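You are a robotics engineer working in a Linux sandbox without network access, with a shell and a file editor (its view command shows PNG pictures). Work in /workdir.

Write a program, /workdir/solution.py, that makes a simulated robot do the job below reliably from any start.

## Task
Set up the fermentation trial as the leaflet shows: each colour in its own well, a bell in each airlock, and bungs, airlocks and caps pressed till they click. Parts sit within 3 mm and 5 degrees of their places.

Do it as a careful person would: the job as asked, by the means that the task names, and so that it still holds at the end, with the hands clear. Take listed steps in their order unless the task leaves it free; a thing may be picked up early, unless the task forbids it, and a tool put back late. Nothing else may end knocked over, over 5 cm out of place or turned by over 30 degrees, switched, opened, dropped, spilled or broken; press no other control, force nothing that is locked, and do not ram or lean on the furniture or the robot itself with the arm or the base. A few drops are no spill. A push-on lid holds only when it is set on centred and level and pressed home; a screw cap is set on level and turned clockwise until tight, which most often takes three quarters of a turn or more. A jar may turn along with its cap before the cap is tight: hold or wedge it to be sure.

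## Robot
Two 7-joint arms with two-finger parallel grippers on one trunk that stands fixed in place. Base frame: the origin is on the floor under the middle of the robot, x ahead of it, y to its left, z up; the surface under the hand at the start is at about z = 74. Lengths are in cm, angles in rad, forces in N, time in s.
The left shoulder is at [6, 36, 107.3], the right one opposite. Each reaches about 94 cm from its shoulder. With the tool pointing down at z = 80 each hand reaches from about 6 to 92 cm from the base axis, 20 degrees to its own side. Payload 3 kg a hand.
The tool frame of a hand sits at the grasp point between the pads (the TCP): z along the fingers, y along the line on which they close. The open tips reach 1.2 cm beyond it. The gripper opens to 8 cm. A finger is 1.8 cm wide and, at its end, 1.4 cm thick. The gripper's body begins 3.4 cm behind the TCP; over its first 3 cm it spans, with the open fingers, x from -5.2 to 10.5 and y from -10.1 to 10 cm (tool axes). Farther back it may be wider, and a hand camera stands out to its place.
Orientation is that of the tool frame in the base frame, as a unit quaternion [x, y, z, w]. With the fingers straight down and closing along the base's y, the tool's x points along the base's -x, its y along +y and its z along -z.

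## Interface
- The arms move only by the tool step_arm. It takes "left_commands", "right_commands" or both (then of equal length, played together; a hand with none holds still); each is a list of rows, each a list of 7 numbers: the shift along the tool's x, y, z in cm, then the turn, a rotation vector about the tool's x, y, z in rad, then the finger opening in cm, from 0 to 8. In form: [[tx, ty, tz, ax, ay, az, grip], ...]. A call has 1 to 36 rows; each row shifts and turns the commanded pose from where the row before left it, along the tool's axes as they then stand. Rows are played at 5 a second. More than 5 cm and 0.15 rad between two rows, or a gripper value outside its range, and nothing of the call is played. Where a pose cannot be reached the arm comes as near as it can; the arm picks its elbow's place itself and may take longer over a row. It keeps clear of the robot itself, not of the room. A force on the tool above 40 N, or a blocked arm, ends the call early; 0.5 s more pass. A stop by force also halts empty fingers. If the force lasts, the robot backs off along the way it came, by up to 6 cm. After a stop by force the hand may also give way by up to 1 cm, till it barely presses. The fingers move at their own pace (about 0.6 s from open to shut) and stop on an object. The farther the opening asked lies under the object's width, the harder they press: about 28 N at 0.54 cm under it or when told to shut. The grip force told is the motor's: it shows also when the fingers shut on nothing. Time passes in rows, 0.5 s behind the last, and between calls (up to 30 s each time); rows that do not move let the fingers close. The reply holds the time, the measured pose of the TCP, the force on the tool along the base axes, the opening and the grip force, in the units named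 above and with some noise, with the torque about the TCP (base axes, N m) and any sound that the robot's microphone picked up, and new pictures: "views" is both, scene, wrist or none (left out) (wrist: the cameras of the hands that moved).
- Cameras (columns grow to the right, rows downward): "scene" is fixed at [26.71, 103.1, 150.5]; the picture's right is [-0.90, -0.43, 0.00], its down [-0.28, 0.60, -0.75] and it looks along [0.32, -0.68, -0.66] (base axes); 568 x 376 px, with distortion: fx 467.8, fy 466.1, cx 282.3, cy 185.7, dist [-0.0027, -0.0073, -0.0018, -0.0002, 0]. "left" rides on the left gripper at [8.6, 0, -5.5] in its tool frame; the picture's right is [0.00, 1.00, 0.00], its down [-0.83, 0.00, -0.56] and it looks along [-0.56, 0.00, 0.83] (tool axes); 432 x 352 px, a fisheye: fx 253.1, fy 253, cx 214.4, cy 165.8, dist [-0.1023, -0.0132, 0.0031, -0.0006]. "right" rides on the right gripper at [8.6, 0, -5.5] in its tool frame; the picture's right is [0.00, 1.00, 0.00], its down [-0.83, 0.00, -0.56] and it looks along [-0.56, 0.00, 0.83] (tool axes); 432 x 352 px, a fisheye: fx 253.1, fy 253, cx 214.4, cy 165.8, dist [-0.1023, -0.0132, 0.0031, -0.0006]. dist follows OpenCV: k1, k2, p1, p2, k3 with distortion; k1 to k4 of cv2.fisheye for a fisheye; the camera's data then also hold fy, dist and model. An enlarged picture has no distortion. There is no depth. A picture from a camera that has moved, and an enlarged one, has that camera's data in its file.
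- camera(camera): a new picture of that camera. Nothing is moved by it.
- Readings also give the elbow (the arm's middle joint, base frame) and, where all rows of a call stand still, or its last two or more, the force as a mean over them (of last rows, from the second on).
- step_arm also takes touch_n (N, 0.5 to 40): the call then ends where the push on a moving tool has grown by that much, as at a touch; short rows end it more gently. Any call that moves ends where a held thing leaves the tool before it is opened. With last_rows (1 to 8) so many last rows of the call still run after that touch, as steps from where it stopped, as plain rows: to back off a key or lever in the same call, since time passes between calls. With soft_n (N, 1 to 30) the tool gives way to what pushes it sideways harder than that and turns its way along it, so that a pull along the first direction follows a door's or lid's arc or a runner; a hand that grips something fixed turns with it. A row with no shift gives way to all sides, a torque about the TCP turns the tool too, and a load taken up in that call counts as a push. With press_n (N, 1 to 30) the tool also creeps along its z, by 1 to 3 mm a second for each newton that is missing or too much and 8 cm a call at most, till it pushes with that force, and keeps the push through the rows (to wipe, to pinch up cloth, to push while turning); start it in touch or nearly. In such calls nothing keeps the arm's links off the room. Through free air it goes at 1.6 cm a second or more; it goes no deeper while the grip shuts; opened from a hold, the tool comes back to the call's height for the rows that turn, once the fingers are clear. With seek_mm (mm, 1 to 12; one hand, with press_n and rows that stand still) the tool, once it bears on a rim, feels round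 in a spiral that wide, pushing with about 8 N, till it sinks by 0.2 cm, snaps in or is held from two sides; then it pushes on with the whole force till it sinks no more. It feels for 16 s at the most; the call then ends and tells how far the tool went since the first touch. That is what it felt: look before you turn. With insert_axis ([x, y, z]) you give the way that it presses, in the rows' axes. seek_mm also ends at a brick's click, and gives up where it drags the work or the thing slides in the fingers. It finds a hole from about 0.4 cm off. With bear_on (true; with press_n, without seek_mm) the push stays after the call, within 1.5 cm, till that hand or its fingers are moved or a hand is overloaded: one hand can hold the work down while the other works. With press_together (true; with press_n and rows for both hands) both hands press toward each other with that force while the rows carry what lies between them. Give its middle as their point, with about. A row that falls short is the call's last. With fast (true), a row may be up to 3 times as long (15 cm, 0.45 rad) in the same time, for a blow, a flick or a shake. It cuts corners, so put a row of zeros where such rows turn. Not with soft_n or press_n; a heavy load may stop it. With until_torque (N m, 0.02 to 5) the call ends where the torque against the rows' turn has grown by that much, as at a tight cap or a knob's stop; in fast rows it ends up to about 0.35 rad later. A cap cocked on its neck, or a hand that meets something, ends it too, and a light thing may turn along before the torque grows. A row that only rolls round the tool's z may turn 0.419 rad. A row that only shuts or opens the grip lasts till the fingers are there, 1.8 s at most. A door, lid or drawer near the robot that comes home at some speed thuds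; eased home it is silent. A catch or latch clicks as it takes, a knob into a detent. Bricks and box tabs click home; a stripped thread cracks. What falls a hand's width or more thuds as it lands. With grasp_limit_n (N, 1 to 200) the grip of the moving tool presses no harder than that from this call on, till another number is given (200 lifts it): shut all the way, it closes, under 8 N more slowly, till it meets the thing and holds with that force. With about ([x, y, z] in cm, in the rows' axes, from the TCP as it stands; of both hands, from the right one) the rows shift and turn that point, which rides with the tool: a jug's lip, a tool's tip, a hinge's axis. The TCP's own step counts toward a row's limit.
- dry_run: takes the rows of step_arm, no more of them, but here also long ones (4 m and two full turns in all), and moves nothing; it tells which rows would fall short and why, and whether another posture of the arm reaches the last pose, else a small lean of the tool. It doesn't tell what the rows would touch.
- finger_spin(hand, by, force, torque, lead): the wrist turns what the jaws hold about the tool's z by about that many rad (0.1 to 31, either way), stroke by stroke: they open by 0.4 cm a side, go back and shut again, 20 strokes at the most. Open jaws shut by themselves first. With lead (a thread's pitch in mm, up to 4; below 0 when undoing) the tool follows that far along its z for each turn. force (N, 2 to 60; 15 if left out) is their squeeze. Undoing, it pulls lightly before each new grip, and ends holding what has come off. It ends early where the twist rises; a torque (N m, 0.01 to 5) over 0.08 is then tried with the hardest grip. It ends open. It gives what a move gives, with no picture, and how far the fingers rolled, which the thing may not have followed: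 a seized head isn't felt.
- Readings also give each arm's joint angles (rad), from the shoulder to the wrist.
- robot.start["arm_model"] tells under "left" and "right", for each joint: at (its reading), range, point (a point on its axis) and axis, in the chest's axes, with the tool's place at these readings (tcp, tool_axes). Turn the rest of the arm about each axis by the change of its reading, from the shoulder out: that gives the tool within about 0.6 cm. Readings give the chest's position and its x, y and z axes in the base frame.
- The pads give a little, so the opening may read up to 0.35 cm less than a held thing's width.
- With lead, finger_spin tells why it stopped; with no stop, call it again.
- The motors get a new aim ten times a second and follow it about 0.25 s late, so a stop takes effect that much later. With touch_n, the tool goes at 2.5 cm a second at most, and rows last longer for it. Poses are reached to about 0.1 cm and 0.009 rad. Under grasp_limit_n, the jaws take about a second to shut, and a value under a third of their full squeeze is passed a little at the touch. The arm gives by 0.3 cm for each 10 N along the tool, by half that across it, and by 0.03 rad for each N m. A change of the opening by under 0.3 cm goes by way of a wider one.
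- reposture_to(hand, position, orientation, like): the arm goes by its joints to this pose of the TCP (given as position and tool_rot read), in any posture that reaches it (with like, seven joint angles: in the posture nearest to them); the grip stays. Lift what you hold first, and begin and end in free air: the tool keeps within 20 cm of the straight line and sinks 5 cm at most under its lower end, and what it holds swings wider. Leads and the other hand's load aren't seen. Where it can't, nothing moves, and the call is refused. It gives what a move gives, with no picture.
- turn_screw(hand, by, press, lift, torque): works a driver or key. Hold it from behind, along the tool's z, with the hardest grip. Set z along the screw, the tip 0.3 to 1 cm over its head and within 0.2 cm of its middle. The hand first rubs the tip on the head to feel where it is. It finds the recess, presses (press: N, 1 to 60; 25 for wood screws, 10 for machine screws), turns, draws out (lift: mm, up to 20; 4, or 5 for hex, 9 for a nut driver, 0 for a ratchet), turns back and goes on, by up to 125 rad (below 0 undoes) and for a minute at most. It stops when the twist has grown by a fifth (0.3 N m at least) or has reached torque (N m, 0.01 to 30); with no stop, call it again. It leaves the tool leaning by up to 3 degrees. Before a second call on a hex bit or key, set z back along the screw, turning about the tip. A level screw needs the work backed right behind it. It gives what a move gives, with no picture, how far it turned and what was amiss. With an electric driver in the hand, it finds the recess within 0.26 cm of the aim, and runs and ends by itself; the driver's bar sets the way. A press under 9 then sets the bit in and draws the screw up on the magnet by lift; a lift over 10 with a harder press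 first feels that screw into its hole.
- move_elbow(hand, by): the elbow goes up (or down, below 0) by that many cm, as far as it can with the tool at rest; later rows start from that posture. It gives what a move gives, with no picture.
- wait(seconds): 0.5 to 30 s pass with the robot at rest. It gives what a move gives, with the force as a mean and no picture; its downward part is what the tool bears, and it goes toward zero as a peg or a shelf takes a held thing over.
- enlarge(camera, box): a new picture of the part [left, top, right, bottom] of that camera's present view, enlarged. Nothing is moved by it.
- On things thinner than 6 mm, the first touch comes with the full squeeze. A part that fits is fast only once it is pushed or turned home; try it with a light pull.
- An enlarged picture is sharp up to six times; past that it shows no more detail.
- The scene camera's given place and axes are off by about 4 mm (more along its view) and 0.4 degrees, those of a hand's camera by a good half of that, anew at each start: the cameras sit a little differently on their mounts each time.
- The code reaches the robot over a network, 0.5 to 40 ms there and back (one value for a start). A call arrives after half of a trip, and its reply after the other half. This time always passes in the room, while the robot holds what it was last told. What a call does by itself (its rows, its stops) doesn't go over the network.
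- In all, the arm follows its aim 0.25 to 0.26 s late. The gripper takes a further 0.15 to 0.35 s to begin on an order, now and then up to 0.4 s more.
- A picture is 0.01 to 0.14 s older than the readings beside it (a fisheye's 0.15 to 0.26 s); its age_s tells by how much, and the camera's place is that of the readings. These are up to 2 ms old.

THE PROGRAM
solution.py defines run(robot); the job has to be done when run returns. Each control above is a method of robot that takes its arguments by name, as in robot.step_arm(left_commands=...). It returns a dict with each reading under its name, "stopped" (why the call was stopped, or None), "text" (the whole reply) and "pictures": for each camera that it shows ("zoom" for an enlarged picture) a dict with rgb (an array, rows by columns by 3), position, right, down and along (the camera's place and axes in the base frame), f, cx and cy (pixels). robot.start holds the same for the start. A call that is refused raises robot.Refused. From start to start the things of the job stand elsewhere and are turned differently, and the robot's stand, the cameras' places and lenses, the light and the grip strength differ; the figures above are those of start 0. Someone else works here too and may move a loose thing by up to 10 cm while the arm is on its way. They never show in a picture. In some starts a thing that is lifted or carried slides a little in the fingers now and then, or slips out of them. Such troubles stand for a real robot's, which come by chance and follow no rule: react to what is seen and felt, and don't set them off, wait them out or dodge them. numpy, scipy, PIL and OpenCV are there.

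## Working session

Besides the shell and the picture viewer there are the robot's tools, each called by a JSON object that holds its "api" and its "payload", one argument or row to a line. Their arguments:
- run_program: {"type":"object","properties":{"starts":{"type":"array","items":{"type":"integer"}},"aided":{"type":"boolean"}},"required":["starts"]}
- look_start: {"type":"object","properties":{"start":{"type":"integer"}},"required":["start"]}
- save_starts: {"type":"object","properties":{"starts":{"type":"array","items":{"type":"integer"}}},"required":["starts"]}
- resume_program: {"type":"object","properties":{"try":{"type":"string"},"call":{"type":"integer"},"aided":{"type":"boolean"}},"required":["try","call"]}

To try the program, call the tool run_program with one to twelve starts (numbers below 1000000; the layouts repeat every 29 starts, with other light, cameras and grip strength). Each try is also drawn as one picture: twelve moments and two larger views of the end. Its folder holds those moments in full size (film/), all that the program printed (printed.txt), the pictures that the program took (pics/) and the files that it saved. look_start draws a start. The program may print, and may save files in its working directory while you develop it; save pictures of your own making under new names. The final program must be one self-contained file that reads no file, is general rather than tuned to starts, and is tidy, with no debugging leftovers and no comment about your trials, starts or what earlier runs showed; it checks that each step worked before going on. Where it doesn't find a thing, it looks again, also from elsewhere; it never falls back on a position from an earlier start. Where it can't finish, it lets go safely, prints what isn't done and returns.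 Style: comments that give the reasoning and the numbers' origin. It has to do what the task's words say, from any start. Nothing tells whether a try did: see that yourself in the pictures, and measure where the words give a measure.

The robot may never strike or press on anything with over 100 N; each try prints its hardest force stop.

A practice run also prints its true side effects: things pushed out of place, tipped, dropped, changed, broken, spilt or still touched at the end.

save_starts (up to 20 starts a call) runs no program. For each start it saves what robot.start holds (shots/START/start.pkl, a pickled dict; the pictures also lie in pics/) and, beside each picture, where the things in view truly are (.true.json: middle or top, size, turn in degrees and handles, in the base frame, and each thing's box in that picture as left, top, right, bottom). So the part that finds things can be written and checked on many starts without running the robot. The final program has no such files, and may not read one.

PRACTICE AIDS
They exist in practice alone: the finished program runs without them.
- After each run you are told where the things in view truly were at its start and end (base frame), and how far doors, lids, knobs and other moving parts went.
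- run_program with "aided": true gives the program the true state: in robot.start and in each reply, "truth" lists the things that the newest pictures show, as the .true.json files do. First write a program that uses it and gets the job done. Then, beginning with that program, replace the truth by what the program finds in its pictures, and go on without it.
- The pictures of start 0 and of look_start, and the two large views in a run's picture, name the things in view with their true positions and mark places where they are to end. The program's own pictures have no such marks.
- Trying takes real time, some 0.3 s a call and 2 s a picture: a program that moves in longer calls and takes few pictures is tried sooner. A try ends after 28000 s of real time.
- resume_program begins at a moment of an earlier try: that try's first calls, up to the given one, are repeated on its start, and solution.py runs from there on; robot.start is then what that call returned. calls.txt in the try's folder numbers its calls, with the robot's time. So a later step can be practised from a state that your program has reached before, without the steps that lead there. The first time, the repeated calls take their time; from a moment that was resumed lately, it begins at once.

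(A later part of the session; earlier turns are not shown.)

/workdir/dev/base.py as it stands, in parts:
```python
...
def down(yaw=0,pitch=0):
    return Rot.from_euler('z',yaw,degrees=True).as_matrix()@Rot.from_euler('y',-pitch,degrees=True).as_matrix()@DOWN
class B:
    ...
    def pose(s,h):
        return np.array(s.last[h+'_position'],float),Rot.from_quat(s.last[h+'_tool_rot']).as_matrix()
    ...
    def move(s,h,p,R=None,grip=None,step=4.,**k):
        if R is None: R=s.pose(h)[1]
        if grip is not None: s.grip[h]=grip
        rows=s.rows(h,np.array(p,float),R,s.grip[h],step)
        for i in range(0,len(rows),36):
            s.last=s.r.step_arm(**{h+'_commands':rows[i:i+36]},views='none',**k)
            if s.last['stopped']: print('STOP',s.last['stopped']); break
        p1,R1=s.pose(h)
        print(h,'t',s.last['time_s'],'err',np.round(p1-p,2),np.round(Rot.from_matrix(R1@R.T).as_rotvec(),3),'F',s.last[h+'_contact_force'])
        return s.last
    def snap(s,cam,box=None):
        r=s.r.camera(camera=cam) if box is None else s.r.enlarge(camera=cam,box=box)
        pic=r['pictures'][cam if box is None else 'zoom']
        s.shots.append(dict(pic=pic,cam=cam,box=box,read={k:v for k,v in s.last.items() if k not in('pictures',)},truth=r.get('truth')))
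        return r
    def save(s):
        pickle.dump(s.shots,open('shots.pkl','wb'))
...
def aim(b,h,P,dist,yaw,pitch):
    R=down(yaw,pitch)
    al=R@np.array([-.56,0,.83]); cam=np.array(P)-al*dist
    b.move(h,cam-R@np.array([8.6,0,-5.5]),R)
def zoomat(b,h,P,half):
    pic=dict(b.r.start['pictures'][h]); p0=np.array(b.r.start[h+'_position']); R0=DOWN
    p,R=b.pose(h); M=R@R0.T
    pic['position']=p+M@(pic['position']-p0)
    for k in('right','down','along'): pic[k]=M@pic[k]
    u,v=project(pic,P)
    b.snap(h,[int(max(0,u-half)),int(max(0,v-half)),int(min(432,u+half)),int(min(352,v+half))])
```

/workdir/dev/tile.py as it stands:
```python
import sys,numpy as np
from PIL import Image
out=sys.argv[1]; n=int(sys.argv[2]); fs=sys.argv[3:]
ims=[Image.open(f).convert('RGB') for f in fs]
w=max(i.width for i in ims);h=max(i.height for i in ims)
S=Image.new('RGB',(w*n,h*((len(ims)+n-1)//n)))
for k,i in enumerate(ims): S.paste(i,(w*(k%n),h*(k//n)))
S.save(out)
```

{"api": "run_program", "payload": {
  "starts": [0],
  "aided": true
}}

```text
start 0: the program ran to its end; ended at 49 s after 50 calls; force stops 0; side effects: none; picture: runs/005_start0/film.png
truly, at the start (base frame, cm): bottle block middle [65.5, 20.0, 79.9], turned -90.0 degrees; neck plate middle [78.8, 17.5, 76.0], turned -85.0 degrees; red label bottle middle [67.5, 74.1, 79.9], turned 67.0 degrees; airlock bell middle [57.1, -22.3, 75.4], turned 53.0 degrees; green label bottle middle [58.1, 48.4, 79.9], turned 6.0 degrees; airlock bell middle [39.0, -6.1, 75.4], turned -107.0 degrees; blue label bottle middle [78.4, 63.4, 79.9], turned 150.0 degrees; airlock bell middle [44.1, -5.9, 75.4], turned 52.0 degrees; red bung middle [55.2, 27.2, 75.5], turned -74.0 degrees; red airlock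 middle [51.0, 17.3, 77.7], turned -98.0 degrees; red dust cap middle [42.8, 10.2, 74.7], turned -25.0 degrees; green bung middle [66.5, 39.5, 75.5], turned 10.0 degrees; green airlock middle [66.2, -0.1, 77.7], turned 27.0 degrees; green dust cap middle [68.8, -29.5, 74.7], turned -119.0 degrees; blue bung middle [70.7, 45.7, 75.5], turned 27.0 degrees; blue airlock middle [71.7, -2.7, 77.7], turned 0.0 degrees
truly, at the end (base frame, cm): bottle block middle [65.5, 20.0, 79.9], turned -90.0 degrees; neck plate middle [78.8, 17.5, 76.0], turned -85.0 degrees; red label bottle middle [67.5, 74.1, 79.9], turned 67.0 degrees; airlock bell middle [57.1, -22.3, 75.4], turned 53.0 degrees; green label bottle middle [58.1, 48.4, 79.9], turned 6.0 degrees; airlock bell middle [39.0, -6.1, 75.4], turned -107.0 degrees; blue label bottle middle [78.4, 63.4, 79.9], turned 150.0 degrees; airlock bell middle [44.1, -5.9, 75.4], turned 52.0 degrees; red bung middle [55.2, 27.2, 75.5], turned -74.0 degrees; red airlock middle [51.0, 17.3, 77.7], turned -98.0 degrees; red dust cap middle [42.8, 10.2, 74.7], turned -25.0 degrees; green bung middle [66.5, 39.5, 75.5], turned 10.0 degrees; green airlock middle [66.2, -0.1, 77.7], turned 27.0 degrees; green dust cap middle [68.8, -29.5, 74.7], turned -119.0 degrees; blue bung middle [70.7, 45.7, 75.5], turned 27.0 degrees; blue airlock middle [71.7, -2.7, 77.7], turned 0.0 degrees
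right t 1.9 err [-0.14 -0.04 -0.02] [ 0.004 -0.002  0.   ] F [0.8, 0.2, -0.4]
left t 3.1 err [0.12 0.04 0.26] [-0.001  0.003 -0.004] F [0.3, 0.4, 0.8]
left t 4.6 err [-0.07 -0.03 -0.19] [ 0.006 -0.004  0.005] F [-0.4, 0.3, 0.1]
left t 6.5 err [-0.07 -0.17 -0.03] [-0.004  0.003  0.001] F [0.9, -0.7, -0.2]
left t 8.2 err [-0.1  0.2 -0.1] [-0.002  0.    -0.   ] F [-0.1, 0.0, -0.1]
left t 10.3 err [ 0.1   0.16 -0.02] [ 0.004 -0.001 -0.003] F [0.7, 0.2, 0.4]
left t 11.8 err [-0.13 -0.18 -0.09] [-0.006 -0.002  0.003] F [0.4, 0.1, -0.5]
left t 13.5 err [ 0.01 -0.06  0.06] [0.008 0.001 0.001] F [0.1, 0.3, -0.1]
left t 15.1 err [ 0.13  0.   -0.03] [-0.004  0.004  0.002] F [0.2, 0.1, -1.1]
left t 17.6 err [ 0.   -0.02  0.15] [ 0.    -0.001  0.   ] F [-1.1, -0.4, 0.1]
left t 19.2 err [-0.2  -0.05 -0.02] [-0.003  0.002 -0.008] F [0.0, -0.6, -0.4]
left t 20.9 err [-0.01 -0.09  0.05] [0.003 0.003 0.006] F [0.1, 0.4, -0.8]
left t 22.5 err [0.11 0.11 0.03] [-0.002 -0.006  0.002] F [-0.4, -0.3, 0.1]
left t 24.7 err [-0.14 -0.08 -0.04] [ 0.006 -0.003 -0.003] F [-0.3, -0.2, -0.3]
left t 26.7 err [ 0.07 -0.12  0.1 ] [-0.006 -0.002 -0.001] F [0.4, -0.5, 0.2]
left t 28.9 err [-0.65  0.56 -0.43] [-0.002 -0.03   0.   ] F [-0.6, -0.3, -0.9]
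left t 30.8 err [-0.03  0.15  0.06] [ 0.002 -0.002  0.004] F [0.1, -0.8, -0.8]
left t 32.5 err [-0.14 -0.03 -0.15] [ 0.001 -0.001 -0.006] F [0.2, -0.2, -0.1]
left t 34.0 err [ 0.05 -0.02 -0.11] [-0.002  0.004  0.004] F [0.5, 0.7, -0.8]
left t 36.6 err [0.15 0.02 0.04] [ 0.     0.    -0.004] F [-0.9, 0.2, -0.2]
right t 38.5 err [-0.03 -0.14  0.04] [-0.001  0.003  0.002] F [0.7, 0.0, 0.9]
right t 40.3 err [ 0.1   0.24 -0.05] [ 0.001 -0.008 -0.006] F [0.0, -0.8, -0.2]
right t 42.8 err [-5.68 -0.81 -2.54] [ 0.003 -0.154  0.003] F [0.1, 0.1, -0.6]
right t 44.8 err [-0.23  0.07  0.01] [-0.004 -0.006 -0.002] F [0.9, -0.2, 0.2]
right t 47.4 err [-1.23 -3.31  0.23] [ 0.002 -0.123 -0.001] F [0.2, 0.0, 0.1]
right t 49.2 err [ 0.11 -0.06  0.04] [ 0.004 -0.004  0.   ] F [1.3, -0.6, -0.5]
```

```bash
cd /workdir/runs/005_start0/pics; python3 ../../../dev/tile.py /workdir/pics/a.png 4 $(ls *_zoom.png | sed -n 1,12p);  python3 ../../../dev/tile.py /workdir/pics/b.png 4 $(ls *_zoom.png | sed -n 13,24p)
```

```text
(no output)
```

View /workdir/pics/a.png

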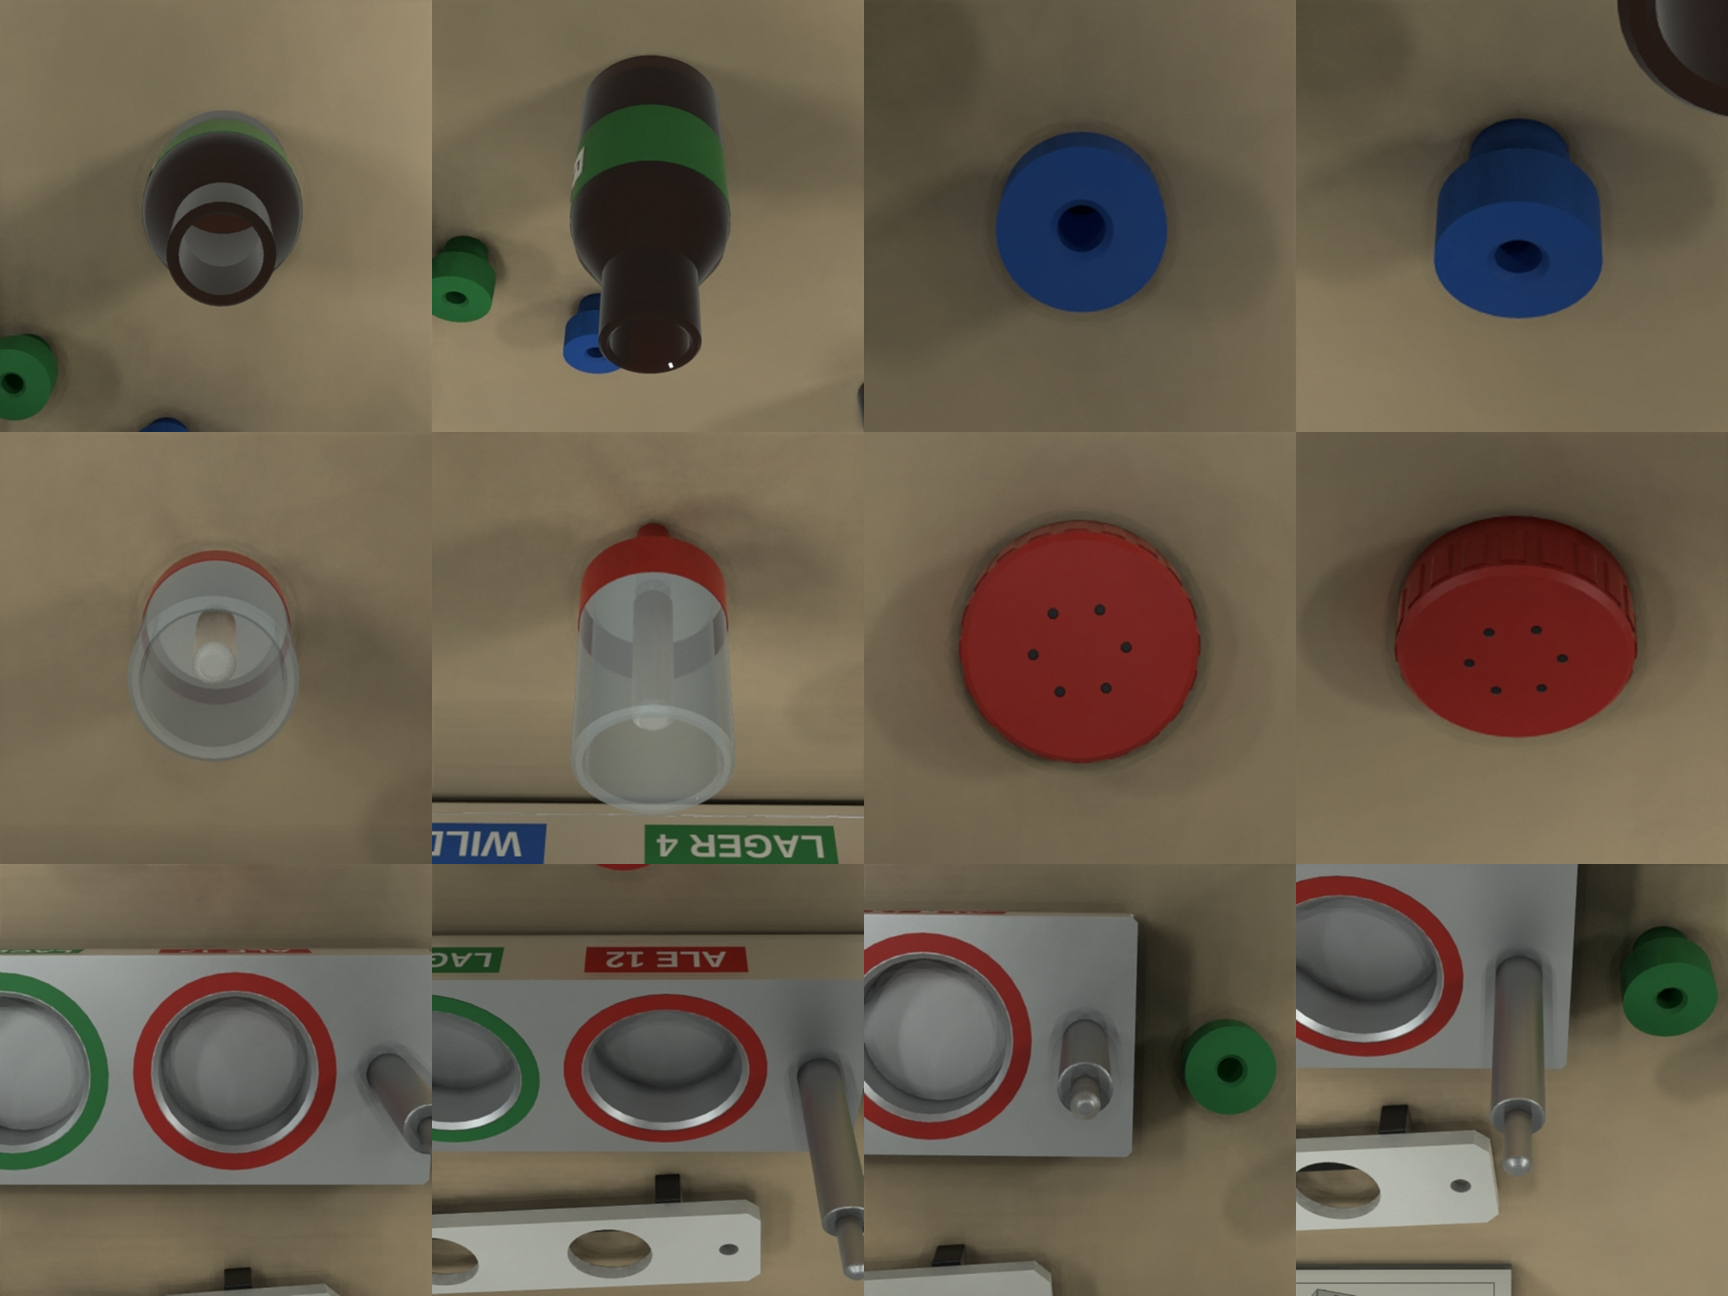

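View /workdir/pics/b.png

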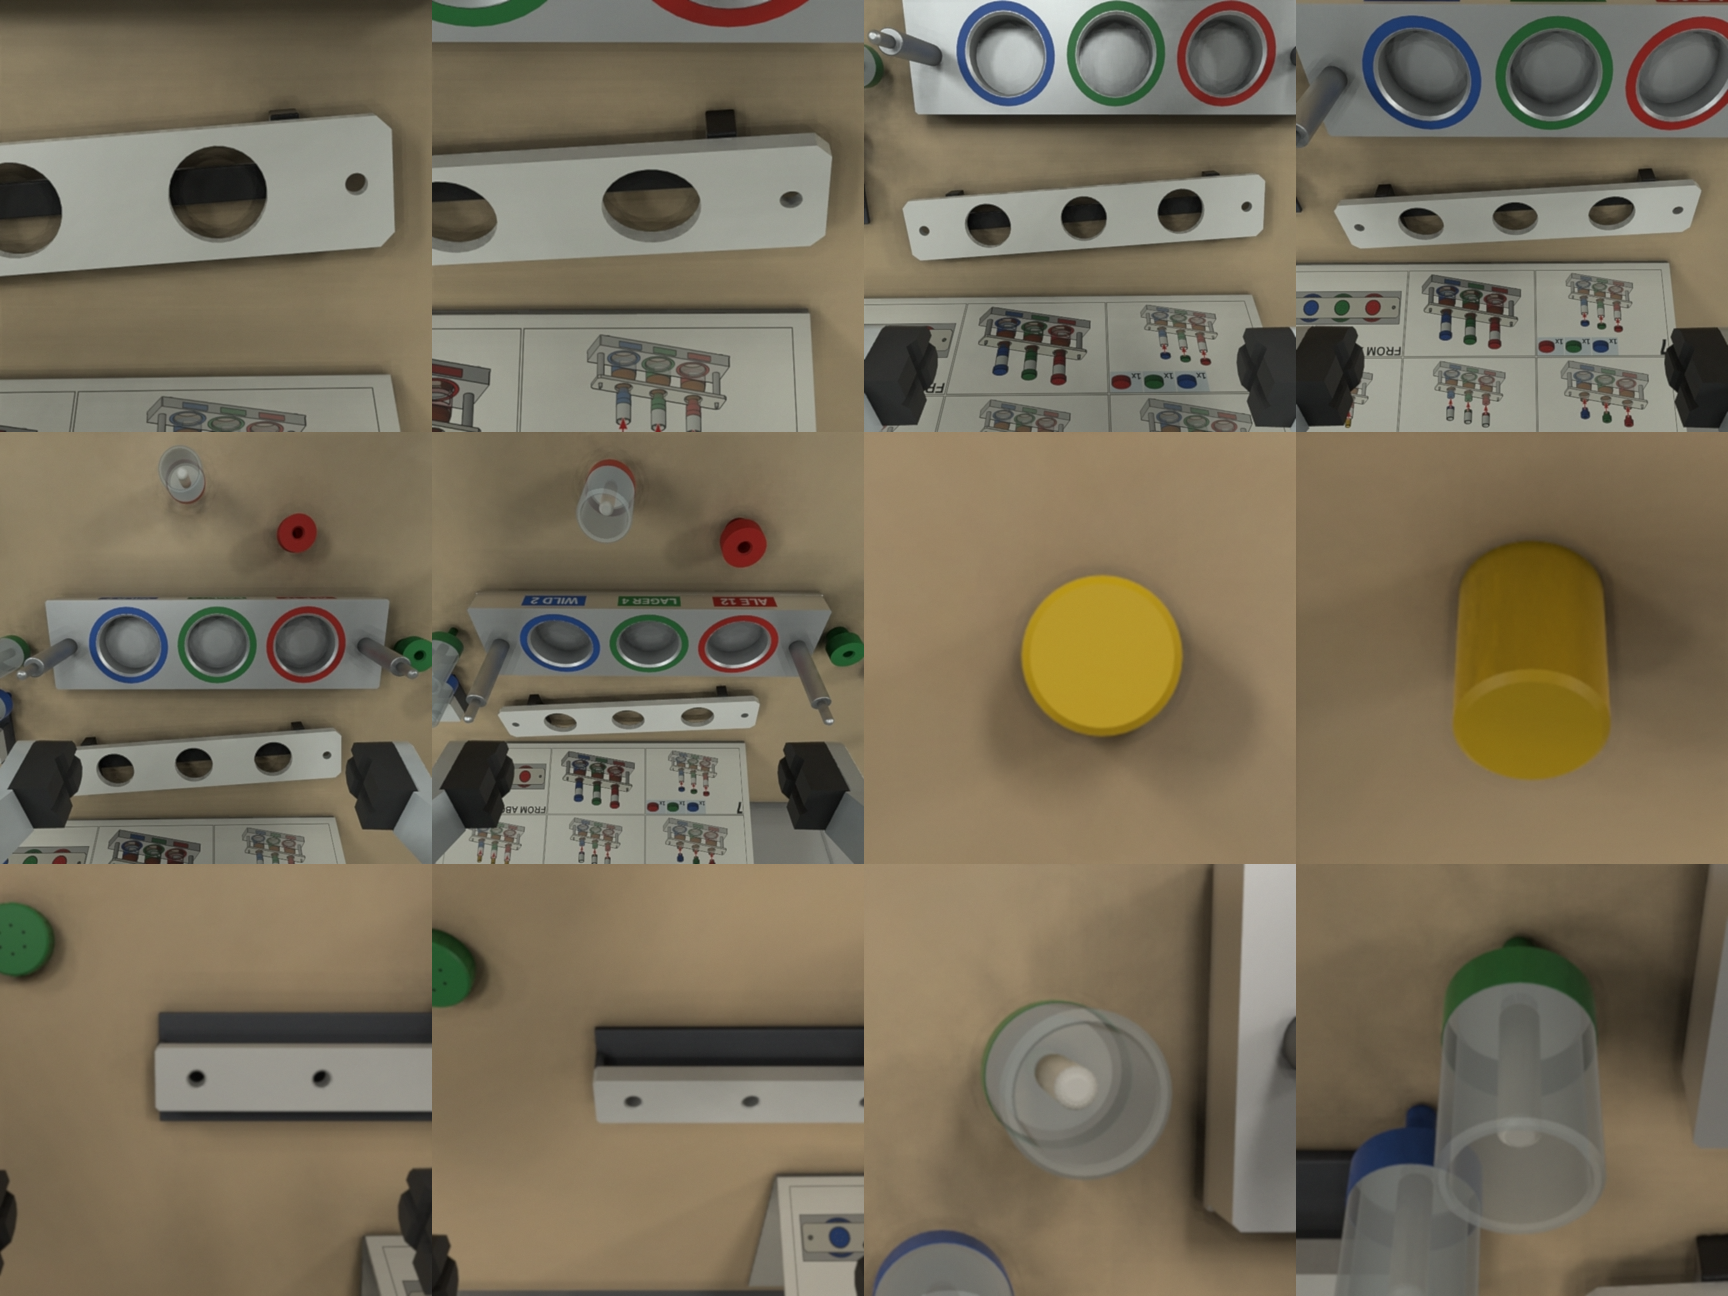

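```bash
cd /workdir; cat dev/base.py > solution.py; cat >> solution.py <<'E'
def run(robot):
    b=B(robot)
    b.move('right',[45,-35,105],down(0))
    for yaw,d in ((0,24),(-60,34),(-120,24),(-170,32),(-90,28),(0,36),(60,26)):
        aim(b,'left',[65.5,20,77],d,yaw,0 if yaw>-100 else -10); zoomat(b,'left',[65.5,20,77],int(3200/d))
    for P,d,half,yaws in (([58.1,48.4,80],24,72,(0,-80)),([55.2,27.2,75.5],26,36,(-30,-80)),([51,17.3,77.7],26,45,(-30,-80)),([65.5,34,82],24,72,(-30,-80)),([78.8,17.5,76],32,125,(-20,20))):
        for yaw in yaws:
            aim(b,'left',P,d,yaw,25); zoomat(b,'left',P,half)
    b.move('left',[50,40,110],down(0)); b.snap('left',[100,150,330,352])
    b.move('left',[50,40,110],down(0),grip=0);b.move('left',[50,40,110],down(0),grip=0); b.snap('left',[150,180,280,330])
    b.move('left',[45,45,100],down(0,0),grip=8);  b.snap('scene',[180,20,400,220])
    b.move('right',[55,10,95],down(90,0),grip=8)
    b.move('left',[48,38,97],down(-70,50),grip=8); b.snap('left',[60,0,370,280])
    b.move('right',[55,10,95],down(0,0),grip=8);  b.snap('left',[60,0,370,280])
    b.save()
E
```

```text
(no output)
```

{"api": "run_program", "payload": {
  "starts": [0],
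  "aided": true
}}

```text
start 0: the program ran to its end; ended at 59 s after 47 calls; force stops 0; side effects: none; picture: runs/006_start0/film.png
truly, at the start (base frame, cm): bottle block middle [65.5, 20.0, 79.9], turned -90.0 degrees; neck plate middle [78.8, 17.5, 76.0], turned -85.0 degrees; red label bottle middle [67.5, 74.1, 79.9], turned 67.0 degrees; airlock bell middle [57.1, -22.3, 75.4], turned 53.0 degrees; green label bottle middle [58.1, 48.4, 79.9], turned 6.0 degrees; airlock bell middle [39.0, -6.1, 75.4], turned -107.0 degrees; blue label bottle middle [78.4, 63.4, 79.9], turned 150.0 degrees; airlock bell middle [44.1, -5.9, 75.4], turned 52.0 degrees; red bung middle [55.2, 27.2, 75.5], turned -74.0 degrees; red airlock middle [51.0, 17.3, 77.7], turned -98.0 degrees; red dust cap middle [42.8, 10.2, 74.7], turned -25.0 degrees; green bung middle [66.5, 39.5, 75.5], turned 10.0 degrees; green airlock middle [66.2, -0.1, 77.7], turned 27.0 degrees; green dust cap middle [68.8, -29.5, 74.7], turned -119.0 degrees; blue bung middle [70.7, 45.7, 75.5], turned 27.0 degrees; blue airlock middle [71.7, -2.7, 77.7], turned 0.0 degrees
truly, at the end (base frame, cm): bottle block middle [65.5, 20.0, 79.9], turned -90.0 degrees; neck plate middle [78.8, 17.5, 76.0], turned -85.0 degrees; red label bottle middle [67.5, 74.1, 79.9], turned 67.0 degrees; airlock bell middle [57.1, -22.3, 75.4], turned 53.0 degrees; green label bottle middle [58.1, 48.4, 79.9], turned 6.0 degrees; airlock bell middle [39.0, -6.1, 75.4], turned -107.0 degrees; blue label bottle middle [78.4, 63.4, 79.9], turned 150.0 degrees; airlock bell middle [44.1, -5.9, 75.4], turned 52.0 degrees; red bung middle [55.2, 27.2, 75.5], turned -74.0 degrees; red airlock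 middle [51.0, 17.3, 77.7], turned -98.0 degrees; red dust cap middle [42.8, 10.2, 74.7], turned -25.0 degrees; green bung middle [66.5, 39.5, 75.5], turned 10.0 degrees; green airlock middle [66.2, -0.1, 77.7], turned 27.0 degrees; green dust cap middle [68.8, -29.5, 74.7], turned -119.0 degrees; blue bung middle [70.7, 45.7, 75.5], turned 27.0 degrees; blue airlock middle [71.7, -2.7, 77.7], turned 0.0 degrees
right t 1.9 err [-0.14 -0.04 -0.02] [ 0.004 -0.002  0.   ] F [0.8, 0.2, -0.4]
left t 4.6 err [-0.03  0.15  0.21] [0. 0. 0.] F [-1.0, 0.0, -0.5]
left t 7.7 err [ 0.08 -0.23 -0.33] [-0.002 -0.003  0.002] F [0.1, 0.4, -0.6]
left t 10.1 err [-0.15  0.03  0.15] [ 0.001  0.004 -0.   ] F [-0.5, 0.6, 0.7]
left t 12.0 err [ 0.05  0.08 -0.11] [-0.    -0.002 -0.008] F [-0.4, -0.5, 0.7]
left t 14.9 err [-0.1  -0.11  0.02] [-0.     0.003  0.006] F [-1.0, -0.7, -1.2]
left t 18.0 err [-0.13 -0.05  0.1 ] [ 0.002 -0.004  0.002] F [0.0, 0.4, 0.7]
left t 21.1 err [ 0.13  0.13 -0.11] [ 0.001  0.005 -0.002] F [-0.1, 0.3, 0.0]
left t 24.6 err [ 0.14 -0.22 -0.16] [-0.003 -0.001 -0.003] F [0.0, -0.2, -0.5]
left t 27.3 err [-0.19  0.1  -0.05] [-0.     0.003  0.002] F [-0.7, 1.2, 0.7]
left t 29.5 err [-0.03 -0.08  0.23] [ 0.004 -0.005  0.005] F [0.6, 0.2, -1.3]
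left t 31.6 err [ 0.12 -0.03 -0.23] [-0.007  0.002 -0.005] F [0.2, 0.6, -1.1]
left t 33.7 err [-0.06  0.19  0.06] [ 0.001 -0.002  0.002] F [0.4, -0.3, -0.9]
left t 35.6 err [-0.11 -0.07 -0.1 ] [ 0.004  0.003 -0.007] F [-0.2, 0.4, 0.3]
left t 37.8 err [ 0.07 -0.03 -0.05] [-0.003 -0.005  0.005] F [-0.2, 0.8, -1.0]
left t 39.7 err [ 0.06 -0.08  0.09] [ 0.001  0.002 -0.007] F [-0.3, -0.4, -0.5]
left t 42.0 err [ 0.09  0.15 -0.08] [ 0.    -0.001  0.013] F [0.5, 0.0, -0.6]
left t 43.8 err [-0.07 -0.01  0.04] [-0.    -0.002 -0.003] F [-0.1, -0.5, 0.5]
left t 46.4 err [ 0.22 -0.14  0.2 ] [-0.002  0.006 -0.002] F [-0.4, -0.7, 0.1]
left t 47.7 err [-0.04  0.06 -0.01] [ 0.     0.    -0.002] F [-0.3, -0.1, 0.0]
left t 48.4 err [ 0.   -0.04 -0.01] [ 0.002  0.    -0.002] F [-1.1, 0.4, 0.4]
left t 49.7 err [-0.09  0.21 -0.12] [-0.004  0.     0.006] F [0.5, -0.6, -0.1]
right t 52.9 err [ 0.09  0.09 -0.06] [-0.004  0.001  0.001] F [-0.2, -0.7, 0.3]
left t 55.9 err [ 0.15 -0.08 -0.01] [-0.002 -0.002 -0.003] F [0.1, -0.9, 1.0]
right t 59.2 err [ 0.03 -0.01  0.16] [ 0.    -0.004  0.002] F [0.1, 0.0, -0.2]
```

```bash
cd /workdir/runs/006_start0/pics; python3 ../../../dev/tile.py /workdir/pics/a.png 4 $(ls *_zoom.png | sed -n '8p;10p;12p;14p;16p;18,22p')
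```

```text
(no output)
```

View /workdir/pics/a.png

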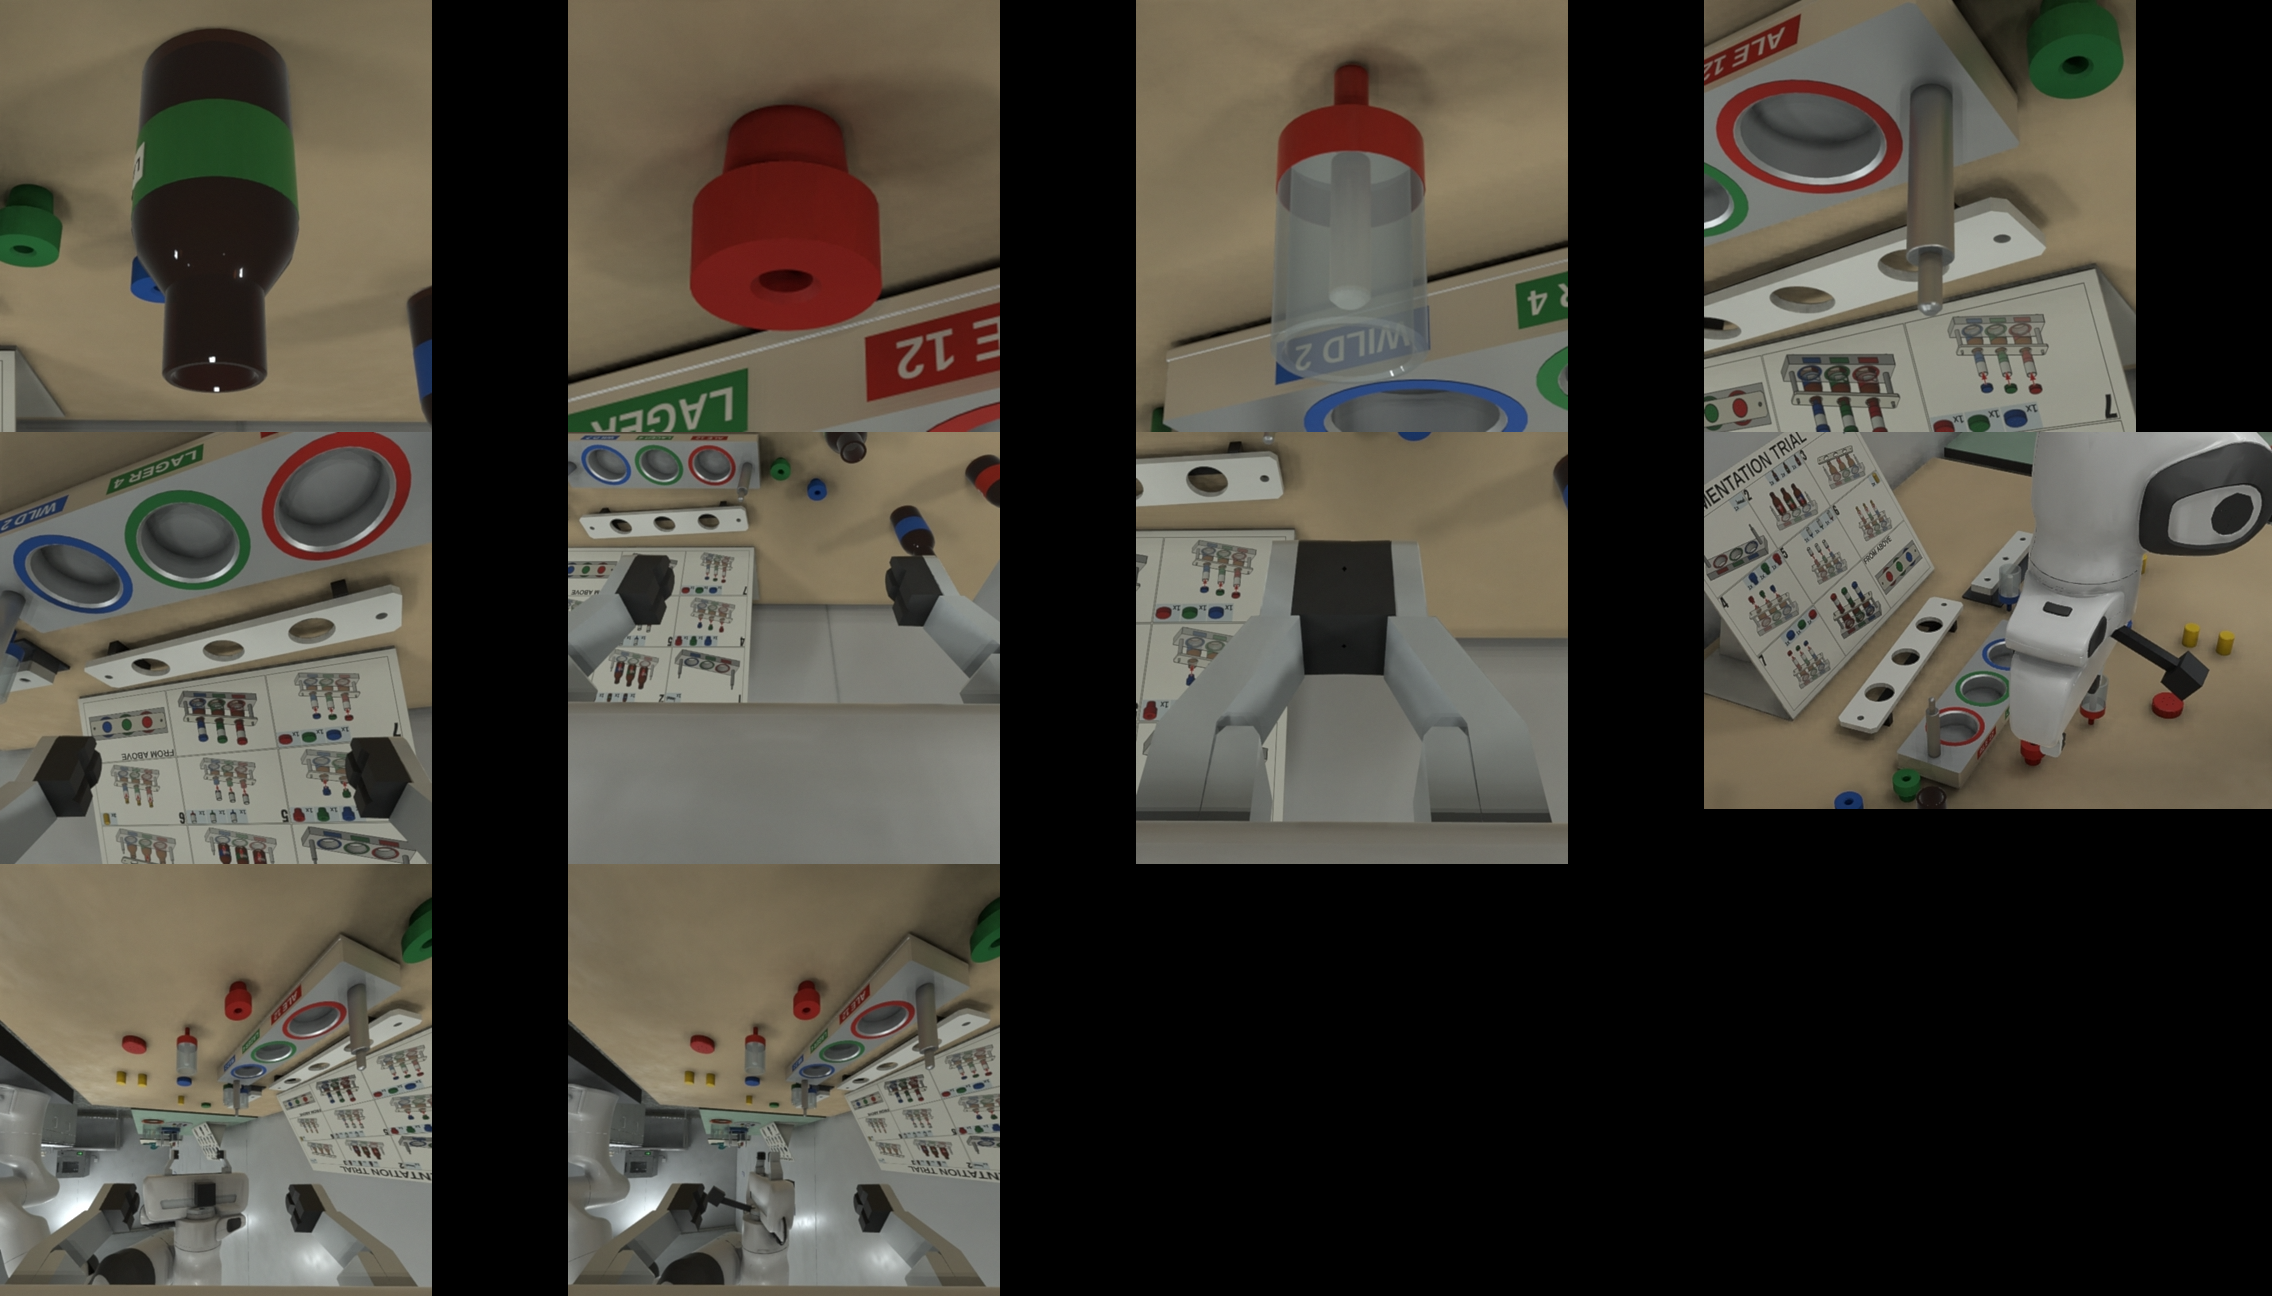

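```bash
cd /workdir; cat > dev/meas.py <<'E'
import numpy as np,pickle,cv2,sys
from scipy.spatial.transform import Rotation as Rot
from scipy.ndimage import map_coordinates,gaussian_filter
from scipy.optimize import least_squares
from PIL import Image
def load(*runs):
    S=[]
    for r in runs: S+=pickle.load(open(f'/workdir/runs/{r}/shots.pkl','rb'))
    return S
def cam(pic,cal):
    A=np.array([pic['right'],pic['down'],pic['along']],float).T
    u,_,v=np.linalg.svd(A);A=u@v
    return np.array(pic['position'])+A@cal[:3],A@Rot.from_rotvec(cal[3:6]).as_matrix()
def proj(pic,cal,P):
    o,A=cam(pic,cal); c=(P-o)@A
    k=1+(cal[6] if len(cal)>6 else 0)
    return np.stack([k*pic['f']*c[...,0]/c[...,2]+pic['cx'],k*pic['f']*c[...,1]/c[...,2]+pic['cy']],-1)
def unproj(pic,cal,uv,z):
    o,A=cam(pic,cal); d=A@np.array([(uv[0]-pic['cx'])/pic['f'],(uv[1]-pic['cy'])/pic['f'],1]); return o+d*(z-o[2])/d[2]
def circ(c,r,a0=0,a1=2*np.pi,n=48):
    a=np.linspace(a0,a1,n,endpoint=False)
    return np.array(c)+r*np.stack([np.cos(a),np.sin(a),0*a],1),np.stack([-np.sin(a),np.cos(a),0*a],1)
def edges(pic,uv,n,w):
    if 'img' not in pic: pic['img']=gaussian_filter(pic['rgb'].astype(float),(.8,.8,0))
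    s=np.arange(-w,w+.1,.5); q=uv[:,None]+s[None,:,None]*n[:,None]
    v=np.stack([map_coordinates(pic['img'][...,c],[q[...,1],q[...,0]],order=1,mode='nearest') for c in range(3)],-1)
    g=np.linalg.norm(np.gradient(v,axis=1),axis=2)*2
    i=np.clip(g.argmax(1),1,len(s)-2); k=np.arange(len(i))
    a,b,c=g[k,i-1],g[k,i],g[k,i+1]; off=np.clip(.5*(a-c)/np.minimum(a-2*b+c,-1e-6),-1,1)*.5
    ok=(b>2)&(uv>w).all(1)&(uv<432-w).all(1)&(b>=a)&(b>=c)
    return s[i]+off,ok
def fit(pics,model,x,ws=(8,5,3,3),calof=None,show=None):
    x=np.array(x,float)
    for w in ws:
        obs=[]
        for j,p in enumerate(pics):
            cal=calof(x);P,T=model(x,cam(p,cal)[0],j); uv=proj(p,cal,P); t=proj(p,cal,P+.01*T)-uv
            n=np.stack([t[:,1],-t[:,0]],1);n/=np.linalg.norm(n,axis=1)[:,None]
            d,ok=edges(p,uv,n,w); obs.append((uv+d[:,None]*n,n,ok))
        def res(x):
            cal=calof(x)
            return np.concatenate([((proj(p,cal,model(x,cam(p,cal)[0],j)[0])-e)*n).sum(1)[ok] for j,(p,(e,n,ok)) in enumerate(zip(pics,obs))])
        r=least_squares(res,x,loss='cauchy',f_scale=w/6);x=r.x
    print('med',np.median(abs(r.fun)).round(3),len(r.fun),x.round(3).tolist())
    if show:
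        ims=[]
        for j,p in enumerate(pics):
            im=cv2.resize(p['rgb'],None,fx=2,fy=2);cal=calof(x)
            for u in proj(p,cal,model(x,cam(p,cal)[0],j)[0]): cv2.circle(im,(int(u[0]*2+1),int(u[1]*2+1)),1,(255,255,0),-1)
            ims.append(im)
        Image.fromarray(np.hstack(ims[:2])).save(show)
    return x
def cat(L): return np.vstack([l[0] for l in L]),np.vstack([l[1] for l in L])
E
cat > dev/m1.py <<'E'
from meas import *
S=load('006_start0'); pics=[s['pic'] for s in S[:7]]
def model(x,o,j):
    cx,cy,yaw,z,sp,ro,ri=x[:7]; d=np.array([np.cos(yaw),np.sin(yaw),0])
    return cat([circ(np.array([cx,cy,z])+k*sp*d,r) for k in(-1,0,1) for r in (ro,)])
def model2(x,o,j):
    cx,cy,yaw,z,sp,ro,ri=x[:7]; d=np.array([np.cos(yaw),np.sin(yaw),0])
    return cat([circ(np.array([cx,cy,z])+k*sp*d,r) for k in(-1,0,1) for r in (ro,ri)])
x=fit(pics,model,[65.5,20,-np.pi/2,76.6,8.3,3.7,3.1]+[0]*6,(14,10,8,5),lambda x:x[7:])
x[6]=x[5]-.65
x=fit(pics,model2,x,(4,3,3),lambda x:x[7:],'/workdir/pics/a.png')
print(x[10:]*57.3)
x=fit(pics,model2,list(x)+[0],(3,3),lambda x:x[7:])
E
cd dev; time python3 m1.py
```

```text
med 0.411 958 [65.504, 19.999, -1.575, 77.647, 8.513, 3.791, 1326552.56, 0.185, 0.377, -0.755, -0.01, -0.006, -0.002]
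med 0.402 1985 [65.482, 19.999, -1.572, 77.846, 8.488, 3.78, 3.128, 0.097, 0.457, -0.823, -0.011, -0.004, -0.003]
[-0.63966068 -0.22686216 -0.18546898]
med 0.399 1986 [65.486, 20.001, -1.572, 77.815, 8.428, 3.754, 3.107, 0.109, 0.442, -0.79, -0.011, -0.004, -0.003, 0.007]
real	0m6.860s
user	0m6.842s
sys	0m0.279s
```

```bash
cd /workdir; cat > dev/m1.py <<'E'
from meas import *
S=load('006_start0');S5=load('005_start0'); pics=[s['pic'] for s in S[:7]+S[13:17]+S5[8:12]+S5[14:18]]
def model2(x,o,j):
    cx,cy,yaw,z,sp,ro,ri=x[:7]; d=np.array([np.cos(yaw),np.sin(yaw),0])
    return cat([circ(np.array([cx,cy,z])+k*sp*d,r) for k in(-1,0,1) for r in (ro,ri)])
x=[65.482, 19.999, -1.572, 77.846, 8.488, 3.78, 3.128, 0.097, 0.457, -0.823, -0.011, -0.004, -0.003]
x=fit(pics,model2,x,(8,6,4,3,3),lambda x:x[7:],'/workdir/pics/a.png')
print(x[10:]*57.3)
x2=fit(pics,model2,list(x)+[0],(3,3),lambda x:x[7:])
for p in pics:
    y=fit([p],lambda y,o,j:model2(np.r_[y,x[2:7]*1+0][[0,1,3,2,5,6,7]],o,j),[x[0],x[1],x[3]],(4,3),lambda y:x[7:])
E
cd dev; time python3 m1.py
```

```text
med 0.562 4114 [65.523, 20.006, -1.568, 76.882, 8.568, 3.82, 3.156, 0.044, -0.017, -0.354, -0.01, -0.002, -0.005]
[-0.59204951 -0.09775486 -0.26924654]
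med 0.57 4119 [65.535, 20.007, -1.568, 76.912, 8.579, 3.824, 3.159, 0.013, 0.015, -0.151, -0.01, -0.001, -0.005, -0.009]
med 0.117 286 [65.48, 20.03, 76.972]
med 0.16 284 [65.528, 19.994, 76.936]
med 0.323 283 [65.615, 20.145, 76.993]
med 0.529 271 [65.565, 20.005, 76.9]
med 0.46 286 [65.428, 19.994, 77.014]
med 0.168 288 [65.506, 20.026, 76.857]
med 0.216 283 [65.589, 19.94, 76.977]
med 0.301 126 [65.668, 20.042, 76.917]
med 0.705 158 [65.46, 21.023, 77.422]
med 0.195 282 [65.586, 20.123, 76.806]
med 0.234 243 [65.524, 20.006, 76.9]
med 0.156 144 [65.495, 20.032, 76.97]
med 0.329 144 [65.559, 19.969, 76.865]
med 0.149 69 [65.535, 19.822, 76.786]
med 0.362 66 [65.539, 19.805, 76.977]
med 0.169 269 [65.572, 19.957, 76.827]
med 0.142 263 [65.501, 20.036, 76.72]
med 0.132 278 [65.539, 20.012, 76.802]
med 0.108 288 [65.531, 19.98, 76.754]
real	0m17.144s
user	0m15.052s
sys	0m0.426s
```

```bash
cd /workdir; cat dev/base.py > solution.py; sed -i "s/        print(h,'t'/        if 0: print(h,'t'/" solution.py dev/base.py; cat >> solution.py <<'E'
def run(robot):
    b=B(robot)
    b.move('right',[45,-35,105],down(0))
    for yaw,d,pi in ((0,24,0),(-60,34,0),(-120,24,-10),(-170,32,-10),(-90,28,0),(0,36,-20),(60,26,0),(0,24,0),(0,22,15),(-40,24,15),(-40,26,-20),(0,24,0),(-170,22,-30),(-170,22,0)):
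        aim(b,'left',[65.5,20,77],d,yaw,pi); zoomat(b,'left',[65.5,20,77],int(3200/d))
        p0=b.pose('left')[0]
        b.last=robot.wait(seconds=1.5)
        zoomat(b,'left',[65.5,20,77],int(3200/d))
        print(np.round(b.pose('left')[0]-p0,2), b.shots[-1]['pic']['position']-b.shots[-2]['pic']['position'])
    b.save()
E
```

```text
(no output)
```

{"api": "run_program", "payload": {
  "starts": [0],
  "aided": true
}}

```text
start 0: the program ran to its end; ended at 64 s after 57 calls; force stops 0; side effects: none; picture: runs/007_start0/film.png
truly, at the start (base frame, cm): bottle block middle [65.5, 20.0, 79.9], turned -90.0 degrees; neck plate middle [78.8, 17.5, 76.0], turned -85.0 degrees; red label bottle middle [67.5, 74.1, 79.9], turned 67.0 degrees; airlock bell middle [57.1, -22.3, 75.4], turned 53.0 degrees; green label bottle middle [58.1, 48.4, 79.9], turned 6.0 degrees; airlock bell middle [39.0, -6.1, 75.4], turned -107.0 degrees; blue label bottle middle [78.4, 63.4, 79.9], turned 150.0 degrees; airlock bell middle [44.1, -5.9, 75.4], turned 52.0 degrees; red bung middle [55.2, 27.2, 75.5], turned -74.0 degrees; red airlock middle [51.0, 17.3, 77.7], turned -98.0 degrees; red dust cap middle [42.8, 10.2, 74.7], turned -25.0 degrees; green bung middle [66.5, 39.5, 75.5], turned 10.0 degrees; green airlock middle [66.2, -0.1, 77.7], turned 27.0 degrees; green dust cap middle [68.8, -29.5, 74.7], turned -119.0 degrees; blue bung middle [70.7, 45.7, 75.5], turned 27.0 degrees; blue airlock middle [71.7, -2.7, 77.7], turned 0.0 degrees
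truly, at the end (base frame, cm): bottle block middle [65.5, 20.0, 79.9], turned -90.0 degrees; neck plate middle [78.8, 17.5, 76.0], turned -85.0 degrees; red label bottle middle [67.5, 74.1, 79.9], turned 67.0 degrees; airlock bell middle [57.1, -22.3, 75.4], turned 53.0 degrees; green label bottle middle [58.1, 48.4, 79.9], turned 6.0 degrees; airlock bell middle [39.0, -6.1, 75.4], turned -107.0 degrees; blue label bottle middle [78.4, 63.4, 79.9], turned 150.0 degrees; airlock bell middle [44.1, -5.9, 75.4], turned 52.0 degrees; red bung middle [55.2, 27.2, 75.5], turned -74.0 degrees; red airlock middle [51.0, 17.3, 77.7], turned -98.0 degrees; red dust cap middle [42.8, 10.2, 74.7], turned -25.0 degrees; green bung middle [66.5, 39.5, 75.5], turned 10.0 degrees; green airlock middle [66.2, -0.1, 77.7], turned 27.0 degrees; green dust cap middle [68.8, -29.5, 74.7], turned -119.0 degrees; blue bung middle [70.7, 45.7, 75.5], turned 27.0 degrees; blue airlock middle [71.7, -2.7, 77.7], turned 0.0 degrees
[-0.02  0.04  0.  ] [-0.03  0.09 -0.03]
[ 0.   -0.03 -0.04] [-0.02 -0.04 -0.01]
[-0.02  0.01 -0.03] [-0.05  0.04 -0.03]
[-0.01  0.02 -0.05] [ 0.    0.03 -0.05]
[ 0.03 -0.04 -0.1 ] [ 0.02  0.   -0.11]
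[-0.01  0.02  0.01] [-0.01  0.04  0.04]
[-0.02 -0.07  0.02] [-0.04 -0.02 -0.01]
[ 0.   -0.01 -0.01] [ 0.   -0.02 -0.01]
[ 0.    0.01 -0.01] [0.01 0.01 0.01]
[0.01 0.02 0.  ] [-0.03 -0.01  0.  ]
[ 0.    0.   -0.01] [-0.03  0.01 -0.04]
[ 0.01 -0.01  0.02] [0.03 0.04 0.02]
[0.03 0.01 0.03] [0.03 0.02 0.03]
[ 0.    0.04 -0.03] [-0.01  0.04 -0.02]
```

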